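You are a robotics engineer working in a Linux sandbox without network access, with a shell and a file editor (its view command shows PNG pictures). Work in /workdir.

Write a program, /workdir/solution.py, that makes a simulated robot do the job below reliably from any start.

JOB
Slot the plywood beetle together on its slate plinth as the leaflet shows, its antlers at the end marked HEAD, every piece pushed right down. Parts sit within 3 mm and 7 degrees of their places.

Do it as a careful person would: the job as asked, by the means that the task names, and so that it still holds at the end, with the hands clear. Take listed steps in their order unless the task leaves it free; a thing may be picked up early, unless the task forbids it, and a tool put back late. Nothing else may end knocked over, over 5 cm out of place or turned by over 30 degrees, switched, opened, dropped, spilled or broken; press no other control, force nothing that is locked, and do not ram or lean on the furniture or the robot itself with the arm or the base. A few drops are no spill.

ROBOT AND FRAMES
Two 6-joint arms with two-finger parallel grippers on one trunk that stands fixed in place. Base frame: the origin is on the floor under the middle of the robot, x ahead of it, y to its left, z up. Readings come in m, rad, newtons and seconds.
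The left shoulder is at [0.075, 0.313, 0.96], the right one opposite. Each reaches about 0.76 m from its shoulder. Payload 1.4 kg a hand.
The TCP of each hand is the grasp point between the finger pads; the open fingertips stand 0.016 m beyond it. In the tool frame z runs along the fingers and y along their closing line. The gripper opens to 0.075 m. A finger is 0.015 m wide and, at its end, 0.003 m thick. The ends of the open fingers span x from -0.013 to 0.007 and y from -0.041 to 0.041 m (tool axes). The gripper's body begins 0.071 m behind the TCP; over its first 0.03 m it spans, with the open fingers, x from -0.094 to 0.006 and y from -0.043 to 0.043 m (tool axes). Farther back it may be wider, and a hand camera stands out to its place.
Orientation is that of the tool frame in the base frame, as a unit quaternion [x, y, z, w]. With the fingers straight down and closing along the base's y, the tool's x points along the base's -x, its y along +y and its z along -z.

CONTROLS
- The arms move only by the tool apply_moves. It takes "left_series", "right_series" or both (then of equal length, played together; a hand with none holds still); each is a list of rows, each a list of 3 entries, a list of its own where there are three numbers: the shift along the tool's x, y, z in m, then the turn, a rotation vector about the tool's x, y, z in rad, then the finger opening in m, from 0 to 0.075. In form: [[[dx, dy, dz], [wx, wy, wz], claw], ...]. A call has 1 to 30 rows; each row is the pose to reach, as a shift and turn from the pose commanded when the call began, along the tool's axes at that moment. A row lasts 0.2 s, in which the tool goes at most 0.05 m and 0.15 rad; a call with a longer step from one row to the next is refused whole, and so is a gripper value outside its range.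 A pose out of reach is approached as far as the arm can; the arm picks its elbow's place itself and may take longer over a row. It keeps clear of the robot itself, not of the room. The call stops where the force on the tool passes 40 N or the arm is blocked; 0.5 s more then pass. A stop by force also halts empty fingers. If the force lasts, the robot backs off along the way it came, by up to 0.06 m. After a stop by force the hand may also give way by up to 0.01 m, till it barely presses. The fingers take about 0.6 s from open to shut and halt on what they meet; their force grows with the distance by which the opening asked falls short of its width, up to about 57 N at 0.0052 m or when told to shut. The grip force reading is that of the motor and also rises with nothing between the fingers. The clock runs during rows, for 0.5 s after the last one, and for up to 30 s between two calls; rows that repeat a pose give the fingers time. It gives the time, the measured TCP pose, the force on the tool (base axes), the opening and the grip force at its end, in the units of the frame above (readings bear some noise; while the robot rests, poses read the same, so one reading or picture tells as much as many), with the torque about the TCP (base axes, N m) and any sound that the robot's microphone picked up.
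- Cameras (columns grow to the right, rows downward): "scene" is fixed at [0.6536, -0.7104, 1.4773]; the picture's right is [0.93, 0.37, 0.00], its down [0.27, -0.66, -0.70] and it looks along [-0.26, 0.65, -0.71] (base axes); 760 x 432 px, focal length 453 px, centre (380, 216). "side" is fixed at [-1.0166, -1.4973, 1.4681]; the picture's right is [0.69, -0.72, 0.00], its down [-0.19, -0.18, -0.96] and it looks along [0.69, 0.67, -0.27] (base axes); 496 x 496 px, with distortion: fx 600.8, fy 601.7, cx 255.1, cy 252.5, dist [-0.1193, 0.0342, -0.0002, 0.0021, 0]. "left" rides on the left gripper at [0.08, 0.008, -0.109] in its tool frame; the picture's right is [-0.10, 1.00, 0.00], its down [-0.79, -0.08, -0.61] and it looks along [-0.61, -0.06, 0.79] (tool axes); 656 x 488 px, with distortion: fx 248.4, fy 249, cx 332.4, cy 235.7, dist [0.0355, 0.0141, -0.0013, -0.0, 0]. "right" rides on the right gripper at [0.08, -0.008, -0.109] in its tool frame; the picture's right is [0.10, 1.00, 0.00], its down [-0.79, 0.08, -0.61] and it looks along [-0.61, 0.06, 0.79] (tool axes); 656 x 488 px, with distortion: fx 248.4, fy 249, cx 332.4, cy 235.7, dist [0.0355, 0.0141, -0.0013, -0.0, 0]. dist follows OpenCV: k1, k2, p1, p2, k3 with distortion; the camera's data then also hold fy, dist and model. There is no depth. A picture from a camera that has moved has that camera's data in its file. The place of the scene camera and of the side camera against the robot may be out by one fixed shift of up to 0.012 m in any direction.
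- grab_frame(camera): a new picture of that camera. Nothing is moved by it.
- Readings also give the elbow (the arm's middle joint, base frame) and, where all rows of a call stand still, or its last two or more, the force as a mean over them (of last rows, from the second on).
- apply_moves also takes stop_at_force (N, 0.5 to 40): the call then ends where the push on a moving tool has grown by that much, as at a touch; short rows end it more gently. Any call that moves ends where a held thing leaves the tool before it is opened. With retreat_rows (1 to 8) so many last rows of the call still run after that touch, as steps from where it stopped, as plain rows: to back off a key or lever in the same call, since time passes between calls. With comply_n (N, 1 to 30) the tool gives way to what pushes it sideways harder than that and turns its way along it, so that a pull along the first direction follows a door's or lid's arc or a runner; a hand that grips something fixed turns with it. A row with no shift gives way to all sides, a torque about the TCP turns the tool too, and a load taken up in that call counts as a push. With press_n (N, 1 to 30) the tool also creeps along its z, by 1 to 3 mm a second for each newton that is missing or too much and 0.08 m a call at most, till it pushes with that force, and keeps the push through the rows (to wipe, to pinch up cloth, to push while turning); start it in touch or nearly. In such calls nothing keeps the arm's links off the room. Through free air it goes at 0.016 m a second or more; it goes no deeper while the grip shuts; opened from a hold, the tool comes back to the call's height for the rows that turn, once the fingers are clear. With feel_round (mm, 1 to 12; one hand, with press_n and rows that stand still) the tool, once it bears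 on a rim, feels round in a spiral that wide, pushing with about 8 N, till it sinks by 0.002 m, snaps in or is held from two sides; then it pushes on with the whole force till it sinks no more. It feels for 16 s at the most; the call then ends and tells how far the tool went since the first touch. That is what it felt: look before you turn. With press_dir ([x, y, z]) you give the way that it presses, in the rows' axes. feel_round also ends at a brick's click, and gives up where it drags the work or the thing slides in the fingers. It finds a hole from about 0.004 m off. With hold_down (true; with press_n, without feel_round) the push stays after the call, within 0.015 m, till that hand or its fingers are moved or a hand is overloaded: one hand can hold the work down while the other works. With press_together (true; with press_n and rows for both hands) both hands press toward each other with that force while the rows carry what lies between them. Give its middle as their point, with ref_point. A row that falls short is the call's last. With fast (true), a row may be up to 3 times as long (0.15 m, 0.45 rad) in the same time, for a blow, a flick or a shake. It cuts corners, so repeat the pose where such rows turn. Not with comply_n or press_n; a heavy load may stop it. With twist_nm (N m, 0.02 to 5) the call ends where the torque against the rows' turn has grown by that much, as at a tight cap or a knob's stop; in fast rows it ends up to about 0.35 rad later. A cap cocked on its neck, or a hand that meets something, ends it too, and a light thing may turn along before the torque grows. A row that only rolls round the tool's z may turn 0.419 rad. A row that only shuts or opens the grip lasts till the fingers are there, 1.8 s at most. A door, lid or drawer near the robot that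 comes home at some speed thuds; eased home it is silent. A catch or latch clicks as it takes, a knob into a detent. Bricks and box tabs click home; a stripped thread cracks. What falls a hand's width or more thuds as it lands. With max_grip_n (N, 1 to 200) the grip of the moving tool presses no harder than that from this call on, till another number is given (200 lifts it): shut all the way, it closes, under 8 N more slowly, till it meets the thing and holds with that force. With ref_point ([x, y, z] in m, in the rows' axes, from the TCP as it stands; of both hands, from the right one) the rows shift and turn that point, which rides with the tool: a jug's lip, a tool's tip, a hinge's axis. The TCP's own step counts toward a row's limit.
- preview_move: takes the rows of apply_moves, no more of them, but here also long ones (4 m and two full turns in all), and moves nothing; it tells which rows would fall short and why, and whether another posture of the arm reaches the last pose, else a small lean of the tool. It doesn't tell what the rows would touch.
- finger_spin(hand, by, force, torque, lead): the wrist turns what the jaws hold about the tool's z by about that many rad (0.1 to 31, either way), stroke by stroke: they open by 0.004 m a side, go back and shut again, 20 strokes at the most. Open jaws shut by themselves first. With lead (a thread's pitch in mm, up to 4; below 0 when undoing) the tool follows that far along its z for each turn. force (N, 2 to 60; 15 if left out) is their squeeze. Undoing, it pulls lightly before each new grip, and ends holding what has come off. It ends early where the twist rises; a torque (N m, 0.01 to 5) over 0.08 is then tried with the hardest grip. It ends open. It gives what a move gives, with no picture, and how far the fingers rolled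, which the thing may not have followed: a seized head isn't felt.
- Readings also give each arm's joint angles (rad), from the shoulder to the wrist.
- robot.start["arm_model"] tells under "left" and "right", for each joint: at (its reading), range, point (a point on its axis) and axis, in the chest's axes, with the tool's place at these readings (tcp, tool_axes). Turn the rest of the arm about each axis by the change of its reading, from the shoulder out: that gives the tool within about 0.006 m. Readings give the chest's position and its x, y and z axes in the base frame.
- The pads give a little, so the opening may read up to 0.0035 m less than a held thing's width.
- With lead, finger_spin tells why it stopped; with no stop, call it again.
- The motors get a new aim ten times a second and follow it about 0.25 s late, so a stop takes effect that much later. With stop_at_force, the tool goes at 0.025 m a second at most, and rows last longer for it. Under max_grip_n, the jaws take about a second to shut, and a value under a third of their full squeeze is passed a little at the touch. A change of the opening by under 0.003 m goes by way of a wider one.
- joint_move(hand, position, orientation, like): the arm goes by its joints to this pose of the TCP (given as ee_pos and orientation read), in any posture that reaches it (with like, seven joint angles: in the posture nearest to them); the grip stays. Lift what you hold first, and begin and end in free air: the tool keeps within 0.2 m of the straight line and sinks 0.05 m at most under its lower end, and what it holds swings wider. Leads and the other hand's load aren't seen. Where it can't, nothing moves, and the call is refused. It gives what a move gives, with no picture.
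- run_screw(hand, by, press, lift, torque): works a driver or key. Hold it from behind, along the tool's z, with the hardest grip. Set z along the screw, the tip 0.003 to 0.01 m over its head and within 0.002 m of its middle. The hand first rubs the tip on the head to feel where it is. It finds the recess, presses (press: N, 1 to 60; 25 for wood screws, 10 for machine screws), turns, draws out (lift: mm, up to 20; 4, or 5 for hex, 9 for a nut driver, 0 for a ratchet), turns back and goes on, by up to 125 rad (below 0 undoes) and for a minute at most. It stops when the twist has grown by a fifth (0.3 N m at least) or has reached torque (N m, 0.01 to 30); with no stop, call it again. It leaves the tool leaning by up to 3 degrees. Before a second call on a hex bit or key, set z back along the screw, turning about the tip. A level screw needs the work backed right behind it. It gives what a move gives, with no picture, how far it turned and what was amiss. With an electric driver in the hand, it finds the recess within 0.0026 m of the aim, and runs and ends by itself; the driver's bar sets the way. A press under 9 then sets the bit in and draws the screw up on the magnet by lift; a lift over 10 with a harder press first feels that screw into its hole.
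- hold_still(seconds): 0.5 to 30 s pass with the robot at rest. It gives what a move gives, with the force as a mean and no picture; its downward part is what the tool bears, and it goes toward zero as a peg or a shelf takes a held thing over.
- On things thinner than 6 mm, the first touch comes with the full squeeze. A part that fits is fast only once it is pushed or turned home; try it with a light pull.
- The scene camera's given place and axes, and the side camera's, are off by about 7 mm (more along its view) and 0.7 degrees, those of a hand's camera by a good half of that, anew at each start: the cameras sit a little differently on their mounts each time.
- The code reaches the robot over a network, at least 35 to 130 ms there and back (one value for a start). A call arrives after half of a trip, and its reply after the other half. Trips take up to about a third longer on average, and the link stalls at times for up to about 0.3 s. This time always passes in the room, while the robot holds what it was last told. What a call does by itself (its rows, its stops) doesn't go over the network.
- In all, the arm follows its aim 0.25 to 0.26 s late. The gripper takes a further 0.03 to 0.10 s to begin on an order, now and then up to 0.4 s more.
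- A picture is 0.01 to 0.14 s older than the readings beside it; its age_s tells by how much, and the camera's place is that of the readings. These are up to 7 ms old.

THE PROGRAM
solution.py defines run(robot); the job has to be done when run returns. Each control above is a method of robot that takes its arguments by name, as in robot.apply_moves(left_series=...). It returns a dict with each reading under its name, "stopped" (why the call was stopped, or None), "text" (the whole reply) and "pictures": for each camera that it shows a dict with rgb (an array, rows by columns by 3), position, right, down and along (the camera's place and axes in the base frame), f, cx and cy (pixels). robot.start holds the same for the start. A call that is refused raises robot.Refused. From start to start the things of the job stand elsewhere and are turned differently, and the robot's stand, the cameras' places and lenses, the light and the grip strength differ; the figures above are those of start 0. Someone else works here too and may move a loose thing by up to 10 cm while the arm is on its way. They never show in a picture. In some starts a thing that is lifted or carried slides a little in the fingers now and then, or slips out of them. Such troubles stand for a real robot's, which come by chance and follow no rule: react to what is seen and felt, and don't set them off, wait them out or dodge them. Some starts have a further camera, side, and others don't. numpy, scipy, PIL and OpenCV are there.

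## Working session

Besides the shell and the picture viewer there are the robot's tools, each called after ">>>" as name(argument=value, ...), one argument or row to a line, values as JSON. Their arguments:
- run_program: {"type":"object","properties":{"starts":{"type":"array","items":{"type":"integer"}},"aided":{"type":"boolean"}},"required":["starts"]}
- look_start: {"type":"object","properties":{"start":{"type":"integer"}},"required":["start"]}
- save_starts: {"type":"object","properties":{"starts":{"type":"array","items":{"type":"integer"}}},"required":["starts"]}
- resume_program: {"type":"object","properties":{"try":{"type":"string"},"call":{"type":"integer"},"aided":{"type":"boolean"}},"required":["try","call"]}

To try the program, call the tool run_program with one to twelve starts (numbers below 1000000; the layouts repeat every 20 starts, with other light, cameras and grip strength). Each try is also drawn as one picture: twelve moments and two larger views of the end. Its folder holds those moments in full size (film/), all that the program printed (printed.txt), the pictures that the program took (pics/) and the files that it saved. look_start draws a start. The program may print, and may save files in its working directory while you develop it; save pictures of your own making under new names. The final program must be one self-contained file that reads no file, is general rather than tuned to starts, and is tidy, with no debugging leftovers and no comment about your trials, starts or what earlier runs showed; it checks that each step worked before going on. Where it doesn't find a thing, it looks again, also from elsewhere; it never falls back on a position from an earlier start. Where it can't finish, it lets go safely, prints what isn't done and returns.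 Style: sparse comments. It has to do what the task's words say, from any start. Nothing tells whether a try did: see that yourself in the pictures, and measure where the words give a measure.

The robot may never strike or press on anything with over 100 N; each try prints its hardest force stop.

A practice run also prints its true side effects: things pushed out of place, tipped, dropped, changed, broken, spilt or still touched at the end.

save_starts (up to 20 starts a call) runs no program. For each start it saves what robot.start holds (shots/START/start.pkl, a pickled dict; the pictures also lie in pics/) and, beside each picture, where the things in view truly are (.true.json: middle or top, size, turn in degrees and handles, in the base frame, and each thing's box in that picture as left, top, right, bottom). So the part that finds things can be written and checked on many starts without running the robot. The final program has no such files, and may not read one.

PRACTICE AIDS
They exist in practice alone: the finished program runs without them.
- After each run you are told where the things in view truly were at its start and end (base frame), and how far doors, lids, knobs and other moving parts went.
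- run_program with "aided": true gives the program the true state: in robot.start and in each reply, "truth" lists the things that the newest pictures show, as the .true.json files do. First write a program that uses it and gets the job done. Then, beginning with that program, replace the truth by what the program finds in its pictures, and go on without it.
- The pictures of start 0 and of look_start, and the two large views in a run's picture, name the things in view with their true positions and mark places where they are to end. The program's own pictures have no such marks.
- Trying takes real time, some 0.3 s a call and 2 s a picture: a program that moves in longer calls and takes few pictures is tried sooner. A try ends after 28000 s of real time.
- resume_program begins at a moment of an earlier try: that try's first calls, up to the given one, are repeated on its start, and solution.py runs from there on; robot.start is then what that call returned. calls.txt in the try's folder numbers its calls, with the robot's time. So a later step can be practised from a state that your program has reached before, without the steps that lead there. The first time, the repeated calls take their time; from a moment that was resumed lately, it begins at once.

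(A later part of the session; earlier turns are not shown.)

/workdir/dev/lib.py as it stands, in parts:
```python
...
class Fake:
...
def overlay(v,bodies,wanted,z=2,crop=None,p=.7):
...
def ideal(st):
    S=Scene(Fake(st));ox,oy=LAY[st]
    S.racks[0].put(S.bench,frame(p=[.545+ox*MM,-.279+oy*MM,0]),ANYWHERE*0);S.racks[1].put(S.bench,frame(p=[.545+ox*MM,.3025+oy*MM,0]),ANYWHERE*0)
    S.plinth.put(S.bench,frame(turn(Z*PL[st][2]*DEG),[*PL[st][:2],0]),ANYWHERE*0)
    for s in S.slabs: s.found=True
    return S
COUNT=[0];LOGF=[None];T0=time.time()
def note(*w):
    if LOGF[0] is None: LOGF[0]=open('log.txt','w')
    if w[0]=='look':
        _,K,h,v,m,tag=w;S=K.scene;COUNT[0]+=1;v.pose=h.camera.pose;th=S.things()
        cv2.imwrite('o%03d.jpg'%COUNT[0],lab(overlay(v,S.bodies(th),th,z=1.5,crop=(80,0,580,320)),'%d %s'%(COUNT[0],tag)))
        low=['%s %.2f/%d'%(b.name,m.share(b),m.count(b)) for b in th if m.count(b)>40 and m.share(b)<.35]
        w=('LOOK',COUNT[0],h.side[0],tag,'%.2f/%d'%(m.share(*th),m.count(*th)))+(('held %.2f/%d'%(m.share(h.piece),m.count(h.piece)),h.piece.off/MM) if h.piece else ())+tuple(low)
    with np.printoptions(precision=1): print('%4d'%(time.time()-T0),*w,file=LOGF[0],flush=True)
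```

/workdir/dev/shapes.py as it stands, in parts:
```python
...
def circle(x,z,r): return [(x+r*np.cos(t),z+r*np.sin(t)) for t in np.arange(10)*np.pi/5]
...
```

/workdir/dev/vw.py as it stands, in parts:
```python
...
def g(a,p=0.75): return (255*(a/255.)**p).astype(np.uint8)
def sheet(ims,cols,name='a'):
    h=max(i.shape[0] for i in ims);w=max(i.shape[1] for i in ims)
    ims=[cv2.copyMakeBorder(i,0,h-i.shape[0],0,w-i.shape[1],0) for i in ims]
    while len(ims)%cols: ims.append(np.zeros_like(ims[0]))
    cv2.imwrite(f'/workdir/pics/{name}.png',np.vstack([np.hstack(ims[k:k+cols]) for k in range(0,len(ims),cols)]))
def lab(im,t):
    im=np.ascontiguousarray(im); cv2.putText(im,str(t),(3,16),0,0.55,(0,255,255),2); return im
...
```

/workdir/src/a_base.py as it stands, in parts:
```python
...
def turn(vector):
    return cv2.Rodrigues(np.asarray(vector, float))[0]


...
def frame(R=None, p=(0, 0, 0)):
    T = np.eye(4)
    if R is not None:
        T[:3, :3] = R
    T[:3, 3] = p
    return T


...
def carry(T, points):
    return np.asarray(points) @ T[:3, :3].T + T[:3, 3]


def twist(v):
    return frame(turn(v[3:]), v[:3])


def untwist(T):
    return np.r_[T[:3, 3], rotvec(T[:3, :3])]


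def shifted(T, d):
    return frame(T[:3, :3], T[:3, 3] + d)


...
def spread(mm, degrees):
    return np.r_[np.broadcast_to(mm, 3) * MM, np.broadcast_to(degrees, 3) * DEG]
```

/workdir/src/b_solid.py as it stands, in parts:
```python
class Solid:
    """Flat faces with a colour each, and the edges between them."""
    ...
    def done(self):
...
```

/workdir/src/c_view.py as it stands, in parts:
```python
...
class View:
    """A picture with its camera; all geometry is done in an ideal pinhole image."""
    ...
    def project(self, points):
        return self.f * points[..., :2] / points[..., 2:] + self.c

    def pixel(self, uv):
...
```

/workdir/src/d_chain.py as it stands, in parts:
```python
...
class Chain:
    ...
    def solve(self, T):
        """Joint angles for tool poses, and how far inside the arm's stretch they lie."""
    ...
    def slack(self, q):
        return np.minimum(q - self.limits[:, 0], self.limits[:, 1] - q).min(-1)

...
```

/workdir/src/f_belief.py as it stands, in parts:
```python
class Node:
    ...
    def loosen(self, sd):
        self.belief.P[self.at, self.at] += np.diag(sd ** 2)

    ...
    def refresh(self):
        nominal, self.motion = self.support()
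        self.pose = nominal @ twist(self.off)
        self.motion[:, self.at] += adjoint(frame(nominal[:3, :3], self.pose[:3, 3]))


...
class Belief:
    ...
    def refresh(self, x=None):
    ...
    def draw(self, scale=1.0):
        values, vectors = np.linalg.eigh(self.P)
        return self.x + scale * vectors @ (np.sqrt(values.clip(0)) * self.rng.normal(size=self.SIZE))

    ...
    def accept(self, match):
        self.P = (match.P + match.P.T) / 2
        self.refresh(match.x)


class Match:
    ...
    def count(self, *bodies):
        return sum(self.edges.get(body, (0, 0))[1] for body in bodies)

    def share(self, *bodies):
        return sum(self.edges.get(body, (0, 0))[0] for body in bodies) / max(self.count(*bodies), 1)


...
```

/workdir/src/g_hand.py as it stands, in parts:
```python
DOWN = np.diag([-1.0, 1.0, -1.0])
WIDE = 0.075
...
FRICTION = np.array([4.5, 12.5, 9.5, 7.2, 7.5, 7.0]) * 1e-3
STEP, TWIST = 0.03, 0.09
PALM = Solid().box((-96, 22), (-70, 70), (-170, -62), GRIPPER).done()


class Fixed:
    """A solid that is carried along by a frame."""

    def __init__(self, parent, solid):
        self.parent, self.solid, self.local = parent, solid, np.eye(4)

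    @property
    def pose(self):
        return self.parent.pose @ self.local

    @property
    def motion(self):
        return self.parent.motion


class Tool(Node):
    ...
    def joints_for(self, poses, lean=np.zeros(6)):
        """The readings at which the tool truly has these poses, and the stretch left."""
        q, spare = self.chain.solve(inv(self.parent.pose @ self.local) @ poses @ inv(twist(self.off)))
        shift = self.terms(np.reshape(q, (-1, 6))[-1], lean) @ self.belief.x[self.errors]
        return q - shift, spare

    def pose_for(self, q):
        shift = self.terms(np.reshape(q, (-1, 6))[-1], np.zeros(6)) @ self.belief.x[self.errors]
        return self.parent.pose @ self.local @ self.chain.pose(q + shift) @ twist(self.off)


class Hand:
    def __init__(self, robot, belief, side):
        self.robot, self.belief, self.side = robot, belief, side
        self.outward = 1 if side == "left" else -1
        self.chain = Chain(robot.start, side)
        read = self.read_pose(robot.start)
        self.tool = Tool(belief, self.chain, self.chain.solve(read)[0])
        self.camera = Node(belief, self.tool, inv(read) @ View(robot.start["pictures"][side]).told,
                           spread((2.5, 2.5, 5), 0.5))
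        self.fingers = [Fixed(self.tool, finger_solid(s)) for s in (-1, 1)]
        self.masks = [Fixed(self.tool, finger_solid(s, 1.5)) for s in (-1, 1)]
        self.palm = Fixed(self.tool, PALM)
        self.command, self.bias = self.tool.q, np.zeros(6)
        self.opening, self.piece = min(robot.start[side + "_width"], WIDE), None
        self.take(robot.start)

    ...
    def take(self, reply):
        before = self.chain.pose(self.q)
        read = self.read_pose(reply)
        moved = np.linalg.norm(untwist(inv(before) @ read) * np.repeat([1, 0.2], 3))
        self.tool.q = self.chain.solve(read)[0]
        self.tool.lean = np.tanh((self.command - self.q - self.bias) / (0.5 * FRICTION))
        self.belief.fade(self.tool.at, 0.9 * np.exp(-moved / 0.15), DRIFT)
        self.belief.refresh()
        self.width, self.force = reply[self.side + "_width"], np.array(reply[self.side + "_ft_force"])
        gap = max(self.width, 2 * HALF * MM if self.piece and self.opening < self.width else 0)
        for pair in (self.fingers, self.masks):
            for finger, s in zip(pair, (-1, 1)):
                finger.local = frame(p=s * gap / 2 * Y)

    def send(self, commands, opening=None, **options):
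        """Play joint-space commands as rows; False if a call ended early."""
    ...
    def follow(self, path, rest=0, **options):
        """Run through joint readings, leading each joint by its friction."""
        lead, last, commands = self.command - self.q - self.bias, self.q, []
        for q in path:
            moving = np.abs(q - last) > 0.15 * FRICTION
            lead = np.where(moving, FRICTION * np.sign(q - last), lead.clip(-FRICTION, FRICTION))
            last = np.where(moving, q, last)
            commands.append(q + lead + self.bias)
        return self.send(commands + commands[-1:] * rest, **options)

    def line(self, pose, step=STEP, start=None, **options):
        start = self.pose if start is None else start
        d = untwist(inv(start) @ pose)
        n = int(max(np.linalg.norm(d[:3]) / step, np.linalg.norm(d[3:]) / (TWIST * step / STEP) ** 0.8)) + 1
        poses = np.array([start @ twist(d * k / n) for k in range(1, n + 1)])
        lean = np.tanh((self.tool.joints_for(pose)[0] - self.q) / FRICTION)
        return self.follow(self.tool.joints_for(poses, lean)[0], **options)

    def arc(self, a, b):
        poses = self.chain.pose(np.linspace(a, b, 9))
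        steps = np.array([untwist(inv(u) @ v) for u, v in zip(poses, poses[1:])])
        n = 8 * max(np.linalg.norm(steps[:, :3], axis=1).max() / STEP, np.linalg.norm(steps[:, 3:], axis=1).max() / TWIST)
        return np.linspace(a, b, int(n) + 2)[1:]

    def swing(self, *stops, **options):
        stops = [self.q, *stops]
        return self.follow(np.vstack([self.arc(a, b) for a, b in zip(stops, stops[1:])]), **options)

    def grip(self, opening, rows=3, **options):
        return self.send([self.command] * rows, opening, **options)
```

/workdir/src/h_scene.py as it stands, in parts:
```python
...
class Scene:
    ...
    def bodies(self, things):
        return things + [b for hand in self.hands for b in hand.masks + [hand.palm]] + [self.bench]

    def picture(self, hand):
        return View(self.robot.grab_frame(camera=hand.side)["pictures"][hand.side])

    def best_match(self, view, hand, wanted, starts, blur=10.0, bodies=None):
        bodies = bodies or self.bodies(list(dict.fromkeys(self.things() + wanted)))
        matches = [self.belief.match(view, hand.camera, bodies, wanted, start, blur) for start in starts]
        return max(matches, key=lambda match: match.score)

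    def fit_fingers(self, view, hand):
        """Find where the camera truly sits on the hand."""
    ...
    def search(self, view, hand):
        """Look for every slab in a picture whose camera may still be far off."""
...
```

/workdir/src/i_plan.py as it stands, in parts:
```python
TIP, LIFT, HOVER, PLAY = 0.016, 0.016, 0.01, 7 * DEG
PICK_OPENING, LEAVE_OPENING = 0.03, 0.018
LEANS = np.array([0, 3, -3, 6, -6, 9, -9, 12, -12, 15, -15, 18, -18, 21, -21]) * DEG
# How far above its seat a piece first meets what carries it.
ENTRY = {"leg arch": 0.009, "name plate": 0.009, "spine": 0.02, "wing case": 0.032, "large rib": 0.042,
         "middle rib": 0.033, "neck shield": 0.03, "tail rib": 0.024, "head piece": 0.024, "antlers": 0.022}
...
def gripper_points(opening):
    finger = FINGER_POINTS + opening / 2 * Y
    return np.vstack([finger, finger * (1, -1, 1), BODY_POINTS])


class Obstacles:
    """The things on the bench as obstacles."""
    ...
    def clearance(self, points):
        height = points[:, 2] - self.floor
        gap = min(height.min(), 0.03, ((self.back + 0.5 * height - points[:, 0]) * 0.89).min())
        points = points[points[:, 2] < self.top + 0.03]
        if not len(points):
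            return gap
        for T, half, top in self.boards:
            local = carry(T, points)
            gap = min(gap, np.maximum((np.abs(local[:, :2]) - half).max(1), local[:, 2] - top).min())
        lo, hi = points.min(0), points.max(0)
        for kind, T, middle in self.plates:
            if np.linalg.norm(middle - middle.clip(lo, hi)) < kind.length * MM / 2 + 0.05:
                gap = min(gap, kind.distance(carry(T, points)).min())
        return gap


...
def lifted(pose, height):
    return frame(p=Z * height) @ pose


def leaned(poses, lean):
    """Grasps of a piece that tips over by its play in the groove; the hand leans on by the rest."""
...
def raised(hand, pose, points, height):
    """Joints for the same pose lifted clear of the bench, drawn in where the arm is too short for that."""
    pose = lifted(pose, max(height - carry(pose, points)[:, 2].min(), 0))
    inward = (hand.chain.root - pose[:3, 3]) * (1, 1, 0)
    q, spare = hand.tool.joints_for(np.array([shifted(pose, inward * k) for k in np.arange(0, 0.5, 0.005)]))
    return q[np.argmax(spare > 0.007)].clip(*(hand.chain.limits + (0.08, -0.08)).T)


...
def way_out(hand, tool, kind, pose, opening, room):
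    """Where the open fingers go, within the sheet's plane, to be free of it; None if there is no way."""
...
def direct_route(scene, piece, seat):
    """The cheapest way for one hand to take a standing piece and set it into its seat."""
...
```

```bash
cd /workdir; python - <<'EOF'
import re
p='src/g_hand.py';s=open(p).read()
s=s.replace('''STEP, TWIST = 0.03, 0.09
''','''RUN_IN = np.array([10, 15, 15, 15, 15, 15]) * 1e-3
STEP, TWIST = 0.03, 0.09
''')
s=s.replace('''PALM = Solid().box((-96, 22), (-70, 70), (-170, -62), GRIPPER).done()
''','''PALM = Solid().box((-96, 22), (-70, 70), (-170, -62), GRIPPER).done()
# Balls round the gripper and its camera, in the tool frame: middle and radius.
BALLS = np.array([(-5, 0, 0, 25), (-20, 0, -40, 45), (-40, 0, -95, 65), (-40, 0, -160, 55), (30, 0, -120, 40),
                  (80, 0, -118, 35)]) * MM
''')
s=s.replace('''        self.command, self.bias = self.tool.q, np.zeros(6)
''','''        self.command, self.drift = self.tool.q, np.array([-0.0015, 0, 0])
''')
s=s.replace("(self.command - self.q - self.bias) / (0.5","(self.command - self.q) / (0.5")
s=s.replace("self.command - self.q - self.bias, self.q, []","self.command - self.q, self.q, []")
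s=s.replace("commands.append(q + lead + self.bias)","commands.append(q + lead)")
s=s.replace('''    def arc(self, a, b):''','''    def approach(self, start, goal, end=None, **options):
        """Go from start to goal, and on to end, with every joint running steadily one way so that its lag repeats."""
        offset = -turn(Z * self.q[0]) @ self.drift
        a, b = (self.tool.joints_for(shifted(T, offset))[0] for T in (start, goal))
        sense = np.where(b - a < -0.001, -1, 1)
        extra = sense * (RUN_IN - np.abs(b - a)).clip(0)
        run, on = between(start, goal, 0.004, 4), between(goal, end, 0.003, 1) if end is not None else []
        path = self.tool.joints_for(np.array([shifted(T, offset) for T in [start, *run, *on]]), sense)[0]
        path[:len(run) + 1] -= np.outer(np.linspace(1, 0, len(run) + 1), extra)
        back = self.tool.joints_for(np.array(between(self.pose, start, 0.01, 1)))[0][:-1]
        return self.follow([*back, path[0], *path], rest=1, **options)

    def learn(self, miss):
        """Take over part of the error with which the last approach ended."""
        self.drift = (self.drift + 0.7 * turn(-Z * self.q[0]) @ miss).clip(-0.005, 0.005)

    def balls(self, q):
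        """Middles and radii of balls that cover the arm."""
        frames = self.chain.frames(q)
        joints = [T[..., None, :3, 3] for T in frames[1:5]]
        steps = np.linspace(0, 1, 5)[1:, None]
        tool = frames[-1] @ self.chain.tool
        gripper = BALLS[:, :3] @ np.swapaxes(tool[..., :3, :3], -1, -2) + tool[..., None, :3, 3]
        links = [a + steps * (b - a) for a, b in zip(joints[:2], joints[1:])] + [joints[3]]
        return np.concatenate(links + [gripper], -2), np.r_[[0.055] * 9, BALLS[:, 3]]

    def gap(self, q, other, other_q=None):
        """How far the arm at these joint angles stays from the other one."""
        (a, ra), (b, rb) = self.balls(q), other.balls(other.q if other_q is None else other_q)
        return (np.linalg.norm(a[..., :, None, :] - b[..., None, :, :], axis=-1) - ra[:, None] - rb).min((-1, -2))

    def arc(self, a, b):''')
s=s.replace('''class Fixed:''','''def between(a, b, step, least):
    d = untwist(inv(a) @ b)
    n = max(int(np.linalg.norm(d[:3]) / step + 0.9), least)
    return [a @ twist(d * k / n) for k in range(1, n + 1)]


class Fixed:''')
open(p,'w').write(s)

p='src/i_plan.py';s=open(p).read()
s+='''

def lookouts(hand, points, normal):
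    """Joint angles from which a hand's camera sees these points face on, the best first, with their costs."""
    rng = np.random.default_rng(1)
    q = rng.uniform((-1.3, -2.4, 0.3, 0.5, -0.7, -1.8), (1.3, -0.2, 2.4, 1.7, 0.7, 1.8), (30000, 6))
    q[:, 3] -= q[:, 1] + q[:, 2]
    q = np.vstack([hand.q, q[hand.chain.slack(q) > 0.15]])
    cameras = hand.tool.pose_for(q) @ inv(hand.pose) @ hand.camera.pose
    rays = points - cameras[:, None, :3, 3]
    local = rays @ cameras[:, :3, :3]
    u, v = np.abs(local[..., 0]) / local[..., 2], local[..., 1] / local[..., 2]
    free = (local[..., 2] > 0.1) & (u < 1.0) & (v > -0.75) & ((v < -0.12) | ((u > 0.5) & (v < 0.15)))
    ray = rays.mean(1)
    distance = np.linalg.norm(ray, axis=1)
    facing, dip = np.abs(ray @ normal) / distance, -ray[:, 2] / distance
    cost = (distance / 0.2) ** 2 / facing.clip(0.05) + 8 * (dip - 0.5) ** 2 + 0.15 * np.abs(q - hand.q).max(1)
    cost[0] *= 0.7
    cost[~free.all(1) | (facing < 0.3) | (dip < 0.25)] = np.inf
    order = np.argsort(cost)[:np.isfinite(cost).sum()]
    return q[order], cameras[order, :3, 3], cost[order]


def in_sight(eye, points, hand):
    """Whether the lines from the eye to the points pass by the hand's arm, its fingers aside."""
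    middles, radii = (np.delete(a, [9, 10], 0) for a in hand.balls(hand.q))
    lines = eye + np.linspace(0, 1, 20)[:, None, None] * (points - eye)
    return (np.linalg.norm(lines[..., None, :] - middles, axis=-1) > 0.85 * radii).all()
'''
open(p,'w').write(s)
EOF
cat > src/j_skill.py <<'EOF'
IN_HAND = spread((1.5, 0.3, 1.5), (0.5, 1.2, 0.5))
SLIDE = spread((1.5, 0, 2.5), (0, 1.5, 0))
JOSTLED = spread((0.5, 0.5, 0.3), (1.2, 0.6, 0.8))
RESTLESS = spread((0.5, 0.5, 0.3), (0.05, 0.05, 0.1))
SURVEY = [(0.37, 0.2, 1.06, 8, 0), (0.45, 0.24, 1.02, 22, 35), (0.42, 0.16, 1.0, 10, -60)]
CARRIERS = {"leg arch": None, "name plate": None, "spine": "leg arch", "wing case": "large rib"}


def note(*words):
    pass


class Skills:
    def __init__(self, robot):
        self.scene = Scene(robot)
        self.belief, self.hands = self.scene.belief, self.scene.hands

    def other(self, hand):
        return self.hands[hand is self.hands[0]]

    def look(self, hand, tag=""):
        view = self.scene.picture(hand)
        note("before look", self, hand, view, tag)
        match = self.fit(hand, view)
        note("look", self, hand, view, match, tag)
        return match

    def fit(self, hand, view):
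        scene, things = self.scene, self.scene.things()
        for slab in scene.slabs:
            slab.loosen(RESTLESS)
        match = scene.best_match(view, hand, things, [None])
        if match.share(*things) < 0.45:
            again = scene.best_match(view, hand, things, [self.belief.draw(1.5) for _ in range(4)])
            match = max(match, again, key=lambda m: m.score)
        if match.share(*things) > 0.35:
            self.belief.accept(match)
        return match

    def survey(self):
        scene = self.scene
        for x, y, z, pitch, yaw in SURVEY:
            for hand in self.hands:
                R = turn(Z * hand.outward * yaw * DEG) @ turn(-Y * pitch * DEG) @ DOWN
                hand.swing(hand.chain.solve(frame(R, (x, hand.outward * y, z)))[0], opening=WIDE, rest=1)
                view = scene.picture(hand)
                scene.fit_fingers(view, hand)
                scene.search(view, hand)
        return all(slab.found for slab in scene.slabs)

    def load_points(self, hand):
        points = gripper_points(max(hand.opening, 0.006))
        if hand.piece:
            points = np.vstack([points, carry(inv(hand.pose) @ hand.piece.pose, hand.piece.kind.rim)])
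        return points

    def stops(self, hand, pose):
        """Joint angles that lead over everything on the bench to this pose, and the room they leave the other arm."""
        points, room = self.load_points(hand), Obstacles(self.scene)
        for margin in (0.02, 0.04, 0.07, 0.11):
            a, b = (raised(hand, p, points, room.top + margin) for p in (hand.pose, pose))
            if all(room.clearance(carry(T, points)) > 0.012 for T in hand.tool.pose_for(hand.arc(a, b))):
                break
        stops = [a, b, hand.tool.joints_for(pose)[0]]
        path = np.vstack([hand.arc(u, v) for u, v in zip([hand.q] + stops, stops)])
        return stops, hand.gap(path, self.other(hand)).min()

    def travel(self, hand, pose, **options):
        stops, gap = self.stops(hand, pose)
        if gap < 0.04 + 0.04 * bool(hand.piece):
            self.park(self.other(hand))
        return hand.swing(*stops, rest=1, **options)

    def park(self, hand):
        pose = frame(DOWN, (0.25, 0.48 * hand.outward, 0.97))
        if np.linalg.norm(hand.pose[:3, 3] - pose[:3, 3]) > 0.03:
            hand.swing(*self.stops(hand, pose)[0])

    def watch(self, hand, points, normal):
        """Bring a free hand to where its camera sees these points."""
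        other, room = self.other(hand), Obstacles(self.scene)
        body = gripper_points(WIDE)
        for q, eye, cost in zip(*lookouts(hand, points, normal)):
            pose = hand.tool.pose_for(q)
            if (hand.gap(q, other) > 0.05 and in_sight(eye, points, other)
                    and carry(pose, body)[:, 2].min() > room.top + 0.025 and room.clearance(carry(pose, body)) > 0.025):
                if np.array_equal(q, hand.q):
                    return True
                stops, gap = self.stops(hand, pose)
                if gap > 0.035:
                    note("watch", "%.1f" % cost, q, eye)
                    return hand.swing(*stops, rest=2, opening=WIDE)
        return False

    def pick(self, piece, route):
        hand, scene = route.hand, self.scene
        room = Obstacles(scene, [piece])
        grasp = lambda: piece.pose @ leaned(route.grasp, route.lean)
        above = inv(grasp()) @ way_out(hand, grasp(), piece.kind, piece.pose, PICK_OPENING, room)
        self.travel(hand, grasp() @ above, opening=PICK_OPENING)
        self.look(hand, "above " + piece.name)
        for attempt in range(3):
            hand.approach(grasp() @ (above if attempt == 0 else twist(untwist(above) / 2)), grasp())
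            miss = hand.pose[:3, 3] - grasp()[:3, 3]
            note("grasp miss", miss / MM, hand.drift / MM)
            hand.learn(miss)
            if np.abs(miss).max() < 0.0025:
                break
        skewed = abs(route.lean) > PLAY
        hand.grip(0, 6, max_grip_n=7 if skewed else 200)
        piece.off[3] += np.clip(route.lean, -PLAY, PLAY)
        self.belief.refresh()
        self.take_up(hand, piece)
        hand.line(lifted(hand.pose, LIFT + 0.003), 0.006)
        if skewed:
            hand.grip(0, 3, max_grip_n=200)
        note("width", hand.width)
        return hand.width > 0.004

    def take_up(self, hand, piece):
        """From now on the piece rides with the hand, flat between the pads."""
        held = inv(hand.pose) @ piece.pose
        normal = held[:3, 1] * np.sign(held[1, 1])
        pads = frame(p=Z * TIP / 2)
        held = pads @ frame(turn(np.cross(normal, Y))) @ inv(pads) @ held
        held[1, 3] = 0
        piece.place, hand.piece = "held", piece
        piece.put(hand.tool, held, IN_HAND)

    def target(self, piece, seat):
        """The seat, shifted along with the slots of the pieces that carry it."""
        plinth, shifts = self.scene.plinth, []
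        for other in self.scene.on(plinth)[1:]:
            if other.name == CARRIERS.get(piece.name, "spine"):
                along = seat[:3, 0]
                crossing = seat[:3, 3] + along * ((other.local[:3, 3] - seat[:3, 3]) @ along) + Z * ENTRY[piece.name] * 0.7
                shifts.append(carry(other.pose @ inv(other.local), crossing) - carry(plinth.pose, crossing))
        return shifted(plinth.pose @ seat, np.mean(shifts, 0) if shifts else 0)

    def insert(self, hand, seat):
        piece, other = hand.piece, self.other(hand)
        entry = ENTRY[piece.name]
        goal = lambda z, x=0.0, y=0.0: self.target(piece, seat) @ frame(p=(x, y, z)) @ inv(piece.pose) @ hand.pose
        miss = lambda: untwist(inv(self.target(piece, seat)) @ piece.pose)
        self.travel(hand, goal(entry + HOVER))
        piece.loosen(SLIDE)
        reach = piece.kind.length * MM * 0.4
        watched = self.watch(other, carry(piece.pose, [(-reach, 0, 0), (reach, 0, 0), (0, 0, 0.03), (0, 0, -entry - HOVER)]),
                             piece.pose[:3, 1])
        if watched:
            self.look(other, "entry")
        self.look(hand, "entry")
        level = entry
        for attempt in range(10):
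            hand.approach(goal(level + 0.014), goal(level + 0.003), goal(level - 0.008))
            now = miss()
            note("peck", now / MM, hand.force, hand.drift / MM)
            if now[2] > level - 0.003:
                self.look(hand, "peck")
                now = miss()
                note("seen", now / MM)
            if now[2] > level - 0.003:
                hand.learn(piece.pose[:3, :2] @ now[:2])
                continue
            stalls = 0
            while stalls < 2:
                before = miss()
                hand.line(goal(before[2] - 0.014 - 0.008 * stalls), 0.004, rest=1)
                note("down", stalls, miss() / MM, hand.force)
                stalls = stalls + 1 if before[2] - miss()[2] < 0.0015 else 0
            piece.loosen(SLIDE / 2)
            self.jostle()
            self.look(other if watched else hand, "down")
            note("seen", miss() / MM)
            if miss()[2] < 0.004:
                hand.line(goal(miss()[2] - 0.04), 0.01, rest=1)
                note("pressed", miss() / MM, hand.force)
                return True
            self.look(hand, "stalled")
            level = miss()[2]
        return False

    def jostle(self):
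        for piece in self.scene.on(self.scene.plinth)[1:]:
            piece.loosen(JOSTLED)

    def release(self, hand, seat):
        piece, scene = hand.piece, self.scene
        hand.send([hand.q] * 2)
        note("relaxed", untwist(inv(scene.plinth.pose @ seat) @ piece.pose) / MM)
        hand.grip(LEAVE_OPENING, 3)
        room = Obstacles(scene)
        self.jostle()
        piece.place, hand.piece = "seated", None
        piece.put(scene.plinth, seat, spread((1, 0.7, 1.5), (2, 1, 1.5)))
        away = way_out(hand, hand.pose, piece.kind, piece.pose, LEAVE_OPENING, room)
        hand.line(lifted(hand.pose, 0.025) if away is None else away, 0.008, rest=1)
        self.look(self.other(hand), "left")
        note("seated", piece.name, piece.off / MM, piece.sd / MM)
EOF
python - <<'EOF'
p='/workdir/dev/lib.py';s=open(p).read()
s=s[:s.index('COUNT=[0]')]
s+='''COUNT=[0];LOGF=[None];T0=time.time()
class Counted:
    def __init__(s,r,n=0): s.r,s.n,s.start,s.last=r,n,r.start,None
    def __getattr__(s,k):
        f=getattr(s.r,k)
        if k=='Refused': return f
        def call(**a):
            s.n+=1;s.last=r=f(**a)
            if r.get('stopped') or 'as far as' in r['text'] or r.get('sound'): note('!!',k,s.n,r.get('stopped'),r.get('sound'),r['text'][:160].replace('\\n',' '))
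            return r
        return call
REG={}
for _n,_k in KINDS.items(): REG['k'+_n]=_k;REG['s'+_n]=_k.solid
class _P(pickle.Pickler):
    def persistent_id(s,o):
        if isinstance(o,(Counted,Fake)): return 'robot'
        if isinstance(o,(Kind,Solid)): return next((n for n,v in REG.items() if v is o),None)
def dump(o,path): _P(open(path,'wb')).dump(o)
def load(path,robot=None):
    u=pickle.Unpickler(open(path,'rb'));u.persistent_load=lambda n:robot if n=='robot' else REG[n];return u.load()
def show(K,h,v,tag='',z=1.5,crop=None):
    S=K.scene;v.pose=h.camera.pose;th=S.things()
    if crop is None:
        f=K.other(h).piece or h.piece
        c=np.array([330,160]) if f is None or f is h.piece else v.project(carry(inv(v.pose),f.pose[:3,3])).clip((200,150),(456,338))
        crop=(int(c[0])-200,int(c[1])-150,int(c[0])+200,int(c[1])+150)
    return lab(overlay(v,S.bodies(th),th,z=z,crop=crop),tag)
def note(*w):
    if LOGF[0] is None: LOGF[0]=open('log.txt','w')
    if w[0]=='before look':
        COUNT[0]+=1;_,K,h,v,tag=w;dump((K,h,{k:x for k,x in v.picture.items()},tag),'k%03d.pkl'%COUNT[0]);return
    if w[0]=='look':
        _,K,h,v,m,tag=w;th=K.scene.things();held=h.piece or K.other(h).piece
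        low=['%s %.2f/%d'%(b.name,m.share(b),m.count(b)) for b in th if m.count(b)>40 and m.share(b)<.35]
        w=('LOOK',COUNT[0],h.side[0],tag,'%.2f/%d'%(m.share(*th),m.count(*th)))+(('held %.2f/%d'%(m.share(held),m.count(held)),held.off/MM) if held else ())+tuple(low)
    with np.printoptions(precision=1): print('%4d'%(time.time()-T0),*w,file=LOGF[0],flush=True)
def relook(run,i,**k):
    K,h,pic,tag=load(f'/workdir/runs/{run}/k{i:03d}.pkl');v=View(pic);m=K.fit(h,v);return K,h,v,m,tag
'''
open(p,'w').write(s)
EOF
cat > dev/ov.py <<'EOF'
from lib import *
run=[r for r in sorted(os.listdir('/workdir/runs')) if r.startswith(sys.argv[1])][0];ims=[]
for i in sys.argv[2:]:
    full=i.endswith('f');K,h,v,m,tag=relook(run,int(i.rstrip('f')))
    ims.append(show(K,h,v,'%s %s %s'%(i,h.side,tag),**(dict(z=.92,crop=(0,0,656,488)) if full else {})))
sheet(ims,2 if len(ims)<5 else 3)
EOF
cat > solution.py <<'EOF'
import sys; sys.path.insert(0,'/workdir/dev')
from lib import *
RESUME=None
def run(robot):
    robot=Counted(robot)
    if RESUME:
        K,robot.n=load('/workdir/runs/'+RESUME,robot)
    else:
        K=Skills(robot);K.survey()
    S=K.scene
    for k,(name,seat) in enumerate(sum(STEPS,[])):
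        if k<len(S.on(S.plinth))-1: continue
        dump((K,robot.n),'c%02d.pkl'%k)
        routes=[(direct_route(S,p,seat),p) for p in S.pieces if p.name==name and p.place=='rack']
        r,p=min([x for x in routes if x[0]],key=lambda x:x[0].cost)
        note('=====',k,'call',robot.n,name,r.hand.side,'cost %.1f lean %.0f tilt %.0f'%(r.cost,r.lean/DEG,np.arcsin(r.grasp[0,2])/DEG),r.grasp[:3,3]/MM)
        if not K.pick(p,r): print('pick failed',name);return
        if not K.insert(r.hand,r.seat): print('insert failed',name);return
        K.release(r.hand,r.seat)
    for h in K.hands: K.park(h)
EOF
cat > dev/d3.py <<'EOF'
from lib import *
for st in (3,4,7,11,0):
    K=Skills(Fake(st));K.scene=S=ideal(st);K.belief,K.hands=S.belief,S.hands
    for name,seat in sum(STEPS,[])[:16:3]:
        routes=[(direct_route(S,p,seat),p) for p in S.pieces if p.name==name and p.place=='rack']
        routes=[x for x in routes if x[0]]
        if not routes: print(st,name,'no route');continue
        r,p=min(routes,key=lambda x:x[0].cost);h=r.hand;o=K.other(h);e=ENTRY[name]+HOVER
        P=lifted(S.plinth.pose@r.seat,e)
        h.tool.q=h.tool.joints_for(P@r.grasp)[0];o.tool.q=o.chain.solve(frame(DOWN,(0.25,0.48*o.outward,0.97)))[0];S.belief.refresh()
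        o.swing=lambda *a,**k:True;out=[];note=lambda *w:out.append(w);import lib;lib.note=note
        t=time.time();re=p.kind.length*MM*.4
        ok=K.watch(o,carry(P,[(-re,0,0),(re,0,0),(0,0,.03),(0,0,-e)]),P[:3,1])
        print(st,name,h.side,ok,'%.1fs'%(time.time()-t),*(out[0][1:] if out else ()),P[:3,3])
EOF
cd dev; python d3.py
```

```text
3 leg arch right True 0.2s 3.2 [ 0.06 -1.46  2.11  0.19 -0.55  0.64] [0.35 0.36 0.88] [0.42 0.08 0.76]
3 spine right True 0.2s 3.5 [-1.07 -1.9   2.21  0.6   0.48 -0.81] [0.12 0.1  0.95] [0.41 0.01 0.8 ]
3 large rib left True 0.1s 2.7 [ 0.04 -1.39  1.66  0.98  0.45  0.17] [ 0.29 -0.26  1.  ] [ 0.4  -0.05  0.85]
3 neck shield left True 0.1s 2.2 [ 0.67 -1.29  1.72  0.98  0.13 -1.75] [ 0.42 -0.15  0.97] [0.41 0.07 0.84]
3 head piece left True 0.2s 2.5 [ 0.67 -1.29  1.72  0.98  0.13 -1.75] [ 0.42 -0.15  0.97] [0.42 0.09 0.83]
3 name plate right True 0.2s 3.6 [-1.14 -1.89  2.31  0.92  0.41 -1.54] [0.06 0.09 0.94] [ 0.33 -0.01  0.76]
4 leg arch right True 0.1s 3.0 [-0.38 -1.21  1.58  0.89 -0.66  0.86] [0.38 0.22 0.92] [ 0.3  -0.04  0.76]
4 spine right True 0.1s 3.7 [-1.12 -2.3   2.24  1.06  0.55 -0.93] [0.07 0.17 0.98] [0.32 0.03 0.8 ]
4 large rib left True 0.1s 2.3 [ 1.08 -1.73  2.23  0.32 -0.08 -1.09] [ 0.28 -0.14  0.97] [0.34 0.08 0.85]
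4 neck shield left True 0.1s 2.1 [ 0.16 -1.71  2.28  0.63  0.45  0.83] [ 0.18 -0.18  0.97] [ 0.3  -0.02  0.84]
4 head piece left True 0.1s 2.3 [ 0.19 -1.83  2.28  0.69  0.21 -0.02] [ 0.18 -0.27  0.93] [ 0.29 -0.05  0.83]
4 name plate right True 0.3s 4.0 [-0.82 -1.92  2.21  0.76 -0.26  0.7 ] [0.22 0.23 0.96] [0.4  0.03 0.76]
7 leg arch left True 0.2s 3.5 [ 0.96 -1.09  1.47  0.51 -0.46  0.71] [0.25 0.05 0.91] [0.54 0.12 0.76]
7 spine right True 0.1s 4.7 [ 0.34 -0.69  0.6   1.54 -0.64  1.05] [0.46 0.5  0.95] [0.47 0.13 0.8 ]
7 large rib left True 0.1s 3.0 [ 0.97 -1.52  2.37 -0.28 -0.4   1.48] [0.17 0.03 0.92] [0.41 0.14 0.85]
7 neck shield left True 0.1s 3.3 [ 0.98 -1.1   1.13  1.08 -0.68  1.41] [0.26 0.11 1.  ] [0.52 0.12 0.84]
7 head piece left True 0.1s 2.8 [ 0.88 -1.09  1.54  0.1  -0.03  0.37] [0.3  0.04 0.91] [0.55 0.11 0.83]
7 name plate left True 0.1s 2.6 [ 0.68 -0.73  0.9   0.76  0.01 -0.14] [ 0.42 -0.04  0.91] [0.45 0.2  0.76]
11 leg arch right True 0.2s 4.7 [-0.34 -0.84  0.82  1.27 -0.36  0.8 ] [0.48 0.23 0.98] [0.36 0.01 0.76]
11 spine right True 0.1s 2.6 [-0.03 -1.49  2.03  0.4  -0.56  0.12] [0.29 0.28 0.91] [0.42 0.04 0.8 ]
11 large rib left True 0.1s 2.1 [ 0.63 -1.4   2.21 -0.14  0.03  1.54] [ 0.25 -0.01  0.95] [0.47 0.07 0.85]
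11 neck shield left True 0.1s 2.2 [ 0.72 -1.79  2.35  0.45 -0.07  1.66] [ 0.17 -0.04  0.97] [0.37 0.02 0.84]
11 head piece left True 0.2s 2.5 [ 1.05 -2.07  2.35  0.68 -0.69  1.09] [ 0.11 -0.11  0.93] [0.34 0.01 0.83]
11 name plate right True 0.2s 3.2 [-0.33 -1.53  2.13  0.5  -0.61  1.13] [0.35 0.27 0.89] [ 0.48 -0.01  0.76]
0 leg arch left True 0.1s 2.5 [ 0.65 -1.17  1.78 -0.1  -0.23  0.04] [ 0.37 -0.08  0.89] [0.59 0.05 0.76]
0 spine right True 0.1s 2.6 [-0.07 -0.96  1.34  0.67 -0.61  0.41] [0.44 0.29 0.9 ] [0.52 0.03 0.8 ]
0 large rib left True 0.1s 2.4 [ 0.71 -1.71  2.19  0.37 -0.4   1.46] [ 0.23 -0.03  0.96] [0.47 0.01 0.85]
0 neck shield left True 0.1s 2.4 [ 0.44 -1.26  1.82  0.2   0.01  1.48] [ 0.36 -0.02  0.97] [0.58 0.04 0.83]
0 head piece left True 0.1s 1.7 [ 0.48 -0.65  0.66  1.27 -0.31  0.98] [ 0.43 -0.02  0.94] [0.6  0.05 0.83]
0 name plate right True 0.2s 2.9 [-0.05 -1.52  2.17  0.08 -0.38  0.51] [0.34 0.33 0.89] [0.47 0.08 0.76]
```

```bash
cd /workdir/dev; python -c "
from lib import *
st=Fake(0).start;ims=[]
for cam in ('scene','side'):
    v=View(st['pictures'][cam]);im=cv2.resize(g(v.picture['rgb'][:,:,::-1]),None,fx=1.3,fy=1.3)
    for z,col in ((0.86,(0,255,0)),(0.89,(0,0,255))):
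        for x in (-0.1,0.0,0.1,0.15):
            for y in np.arange(-0.45,0.46,0.05):
                u=v.pixel(v.project(carry(inv(v.told),[x,y,z])))*1.3
                cv2.circle(im,tuple(u.astype(int)),2,col,-1)
    ims.append(im)
sheet(ims,2)"
```

```text
(no output)
```

View /workdir/pics/a.png

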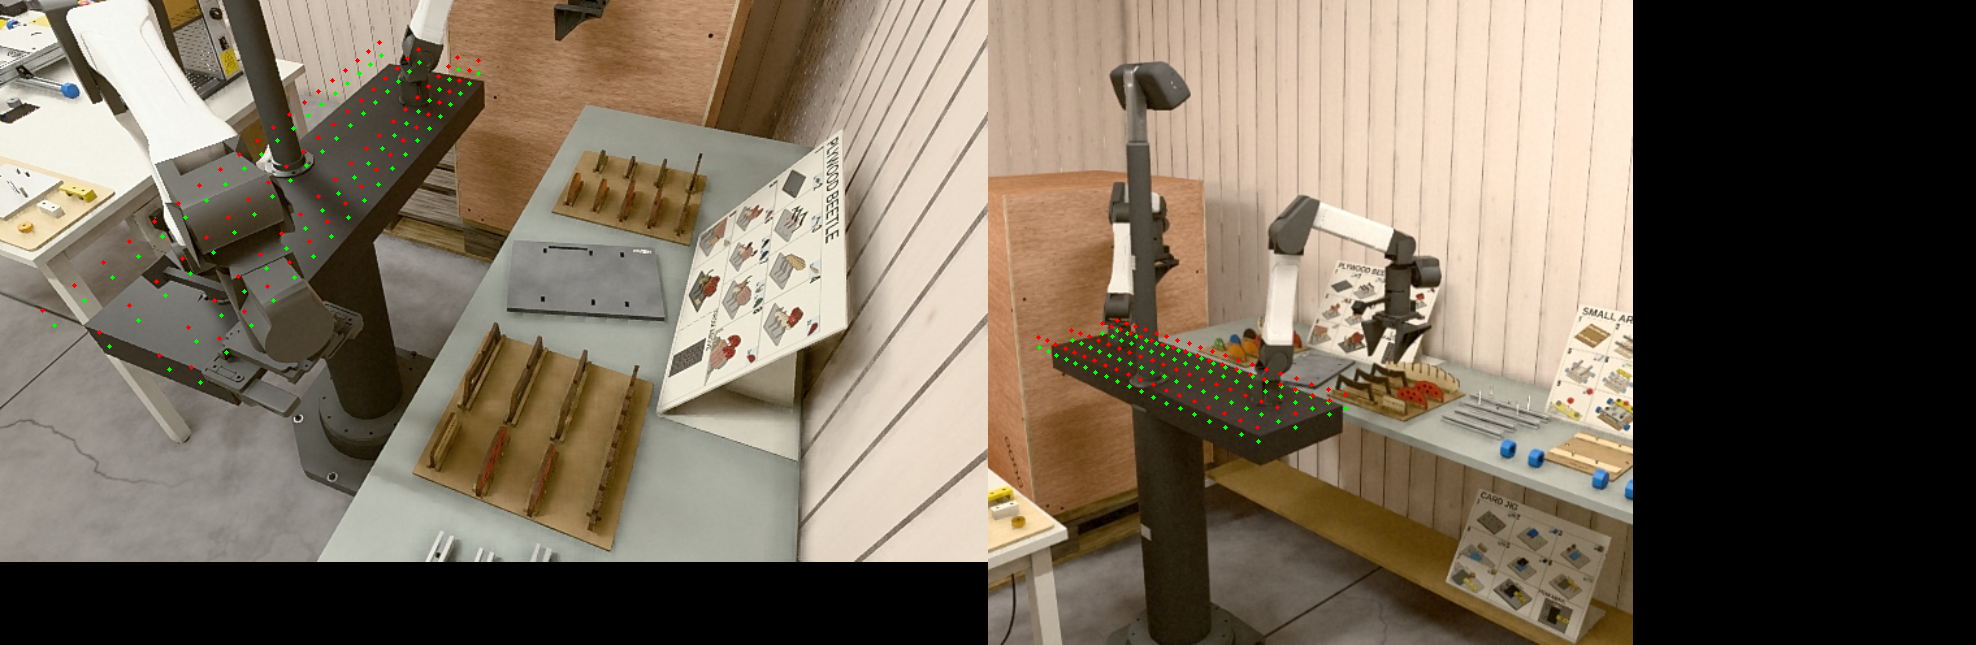

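```bash
cd /workdir; python - <<'EOF'
p='src/i_plan.py';s=open(p).read()
s=s.replace('''        points = points[points[:, 2] < self.top + 0.03]
''','''        gap = min(gap, np.maximum(points[:, 0] - STAND_FRONT, points[:, 2] - STAND_TOP).min())
        points = points[points[:, 2] < self.top + 0.03]
''')
s=s.replace('''PICK_OPENING, LEAVE_OPENING''','''STAND_FRONT, STAND_TOP = 0.155, 0.865
PICK_OPENING, LEAVE_OPENING''',1)
s=s.replace('''    cost[~free.all(1) | (facing < 0.3) | (dip < 0.25)] = np.inf
''','''    balls, radii = hand.balls(q)
    cramped = (balls[:, 8:, 0] - radii[8:]).min(1) < STAND_FRONT - 0.02
    cost[~free.all(1) | (facing < 0.3) | (dip < 0.25) | cramped] = np.inf
''')
open(p,'w').write(s)
EOF
cd dev; python d3.py | awk '{print $1,$2,$3,$4,$5,$6,$7}' | tr '\n' ';'
```

```text
3 leg arch right True 0.2s 3.2;3 spine right True 0.1s 4.8 [-0.21;3 large rib left True 0.1s 2.7;3 neck shield left True 0.2s 2.2;3 head piece left True 0.2s 2.5;3 name plate right True 0.3s 6.5;4 leg arch right True 0.1s 3.0;4 spine right True 0.1s 4.4 [-0.03;4 large rib left True 0.1s 2.6;4 neck shield left True 0.1s 2.1;4 head piece left True 0.1s 2.3;4 name plate right True 0.3s 4.0;7 leg arch left True 0.2s 3.5;7 spine right True 0.2s 4.7 [;7 large rib left True 0.2s 3.7;7 neck shield left True 0.2s 3.3;7 head piece left True 0.1s 2.8;7 name plate left True 0.1s 2.6;11 leg arch right True 0.2s 4.7;11 spine right True 0.1s 2.6 [-0.03;11 large rib left True 0.2s 2.1;11 neck shield left True 0.2s 2.2;11 head piece left True 0.2s 2.7;11 name plate right True 0.2s 3.2;0 leg arch left True 0.2s 2.5;0 spine right True 0.1s 2.6 [-0.07;0 large rib left True 0.2s 2.4;0 neck shield left True 0.2s 2.4;0 head piece left True 0.1s 1.7;0 name plate right True 0.2s 2.9;
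```

>>> run_program(
  starts=[43,34],
)

```text
start 43: the program crashed; ended at 746 s after 358 calls; force stops 0; side effects: none; picture: runs/014_start43/film.png
truly, at the start (base frame, m): slate plinth middle [0.405, 0.01, 0.746], turned -100.0 degrees; leg arch middle [0.285, -0.225, 0.774], turned -90.0 degrees; leg arch middle [0.355, -0.225, 0.774], turned -90.0 degrees; leg arch middle [0.425, -0.225, 0.774], turned -90.0 degrees; beetle spine middle [0.5, -0.28, 0.778], turned -90.0 degrees; antlers middle [0.505, 0.37, 0.78], turned -90.0 degrees; head piece middle [0.31, 0.37, 0.765], turned -90.0 degrees; neck shield middle [0.44, 0.37, 0.768], turned -90.0 degrees; middle rib middle [0.285, 0.25, 0.769], turned -90.0 degrees; large rib middle [0.395, 0.25, 0.774], turned -90.0 degrees; large rib middle [0.45, 0.25, 0.774], turned -90.0 degrees; large rib middle [0.505, 0.25, 0.774], turned -90.0 degrees; middle rib middle [0.34, 0.25, 0.769], turned -90.0 degrees; tail rib middle [0.375, 0.37, 0.765], turned -90.0 degrees; wing case middle [0.355, -0.36, 0.769], turned -90.0 degrees; wing case middle [0.425, -0.36, 0.769], turned -90.0 degrees
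truly, at the end (base frame, m): slate plinth middle [0.406, 0.01, 0.746], turned -100.0 degrees; leg arch middle [0.419, 0.079, 0.77], turned 170.0 degrees; leg arch middle [0.408, 0.023, 0.77], turned -10.0 degrees; leg arch middle [0.393, -0.059, 0.77], turned -10.0 degrees; beetle spine middle [0.406, 0.01, 0.803], turned -100.0 degrees; antlers middle [0.427, 0.12, 0.828], turned -10.0 degrees; head piece middle [0.421, 0.092, 0.812], turned -10.0 degrees; neck shield middle [0.416, 0.065, 0.816], turned -11.0 degrees; middle rib middle [0.411, 0.037, 0.817], turned -9.0 degrees; large rib middle [0.406, 0.01, 0.821], turned -11.0 degrees; large rib middle [0.401, -0.018, 0.821], turned -12.0 degrees; large rib middle [0.396, -0.045, 0.821], turned -11.0 degrees; middle rib middle [0.391, -0.073, 0.817], turned -10.0 degrees; tail rib middle [0.386, -0.098, 0.819], turned 170.0 degrees; wing case middle [0.375, -0.012, 0.836], turned -101.0 degrees; wing case middle [0.428, -0.023, 0.836], turned 79.0 degrees
Traceback (most recent call last):
  File "solution.py", line 15, in run
    r,p=min([x for x in routes if x[0]],key=lambda x:x[0].cost)
        ~~~^^^^^^^^^^^^^^^^^^^^^^^^^^^^^^^^^^^^^^^^^^^^^^^^^^^^
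ValueError: min() iterable argument is empty

start 34: the program ran to its end; ended at 97 s after 43 calls; force stops 0; side effects: beetle legs0 is still touched; picture: runs/014_start34/film.png
truly, at the start (base frame, m): slate plinth middle [0.392, 0.005, 0.746], turned -93.0 degrees; leg arch middle [0.285, -0.225, 0.774], turned -90.0 degrees; leg arch middle [0.355, -0.225, 0.774], turned -90.0 degrees; leg arch middle [0.425, -0.225, 0.774], turned -90.0 degrees; beetle spine middle [0.5, -0.28, 0.778], turned -90.0 degrees; antlers middle [0.505, 0.37, 0.78], turned -90.0 degrees; head piece middle [0.31, 0.37, 0.765], turned -90.0 degrees; neck shield middle [0.44, 0.37, 0.768], turned -90.0 degrees; middle rib middle [0.285, 0.25, 0.769], turned -90.0 degrees; large rib middle [0.395, 0.25, 0.774], turned -90.0 degrees; large rib middle [0.45, 0.25, 0.774], turned -90.0 degrees; large rib middle [0.505, 0.25, 0.774], turned -90.0 degrees; middle rib middle [0.34, 0.25, 0.769], turned -90.0 degrees; tail rib middle [0.375, 0.37, 0.765], turned -90.0 degrees; wing case middle [0.355, -0.36, 0.769], turned -90.0 degrees; wing case middle [0.425, -0.36, 0.769], turned -90.0 degrees
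truly, at the end (base frame, m): slate plinth middle [0.392, 0.005, 0.746], turned -93.0 degrees; leg arch middle [0.396, 0.077, 0.78], turned 178.0 degrees; leg arch middle [0.355, -0.225, 0.774], turned -90.0 degrees; leg arch middle [0.425, -0.225, 0.774], turned -90.0 degrees; beetle spine middle [0.5, -0.28, 0.778], turned -90.0 degrees; antlers middle [0.505, 0.37, 0.78], turned -90.0 degrees; head piece middle [0.31, 0.37, 0.765], turned -90.0 degrees; neck shield middle [0.44, 0.37, 0.768], turned -90.0 degrees; middle rib middle [0.285, 0.25, 0.769], turned -90.0 degrees; large rib middle [0.395, 0.25, 0.774], turned -90.0 degrees; large rib middle [0.45, 0.25, 0.774], turned -90.0 degrees; large rib middle [0.505, 0.25, 0.774], turned -90.0 degrees; middle rib middle [0.34, 0.25, 0.769], turned -90.0 degrees; tail rib middle [0.375, 0.37, 0.765], turned -90.0 degrees; wing case middle [0.355, -0.36, 0.769], turned -90.0 degrees; wing case middle [0.425, -0.36, 0.769], turned -90.0 degrees
insert failed leg arch
```

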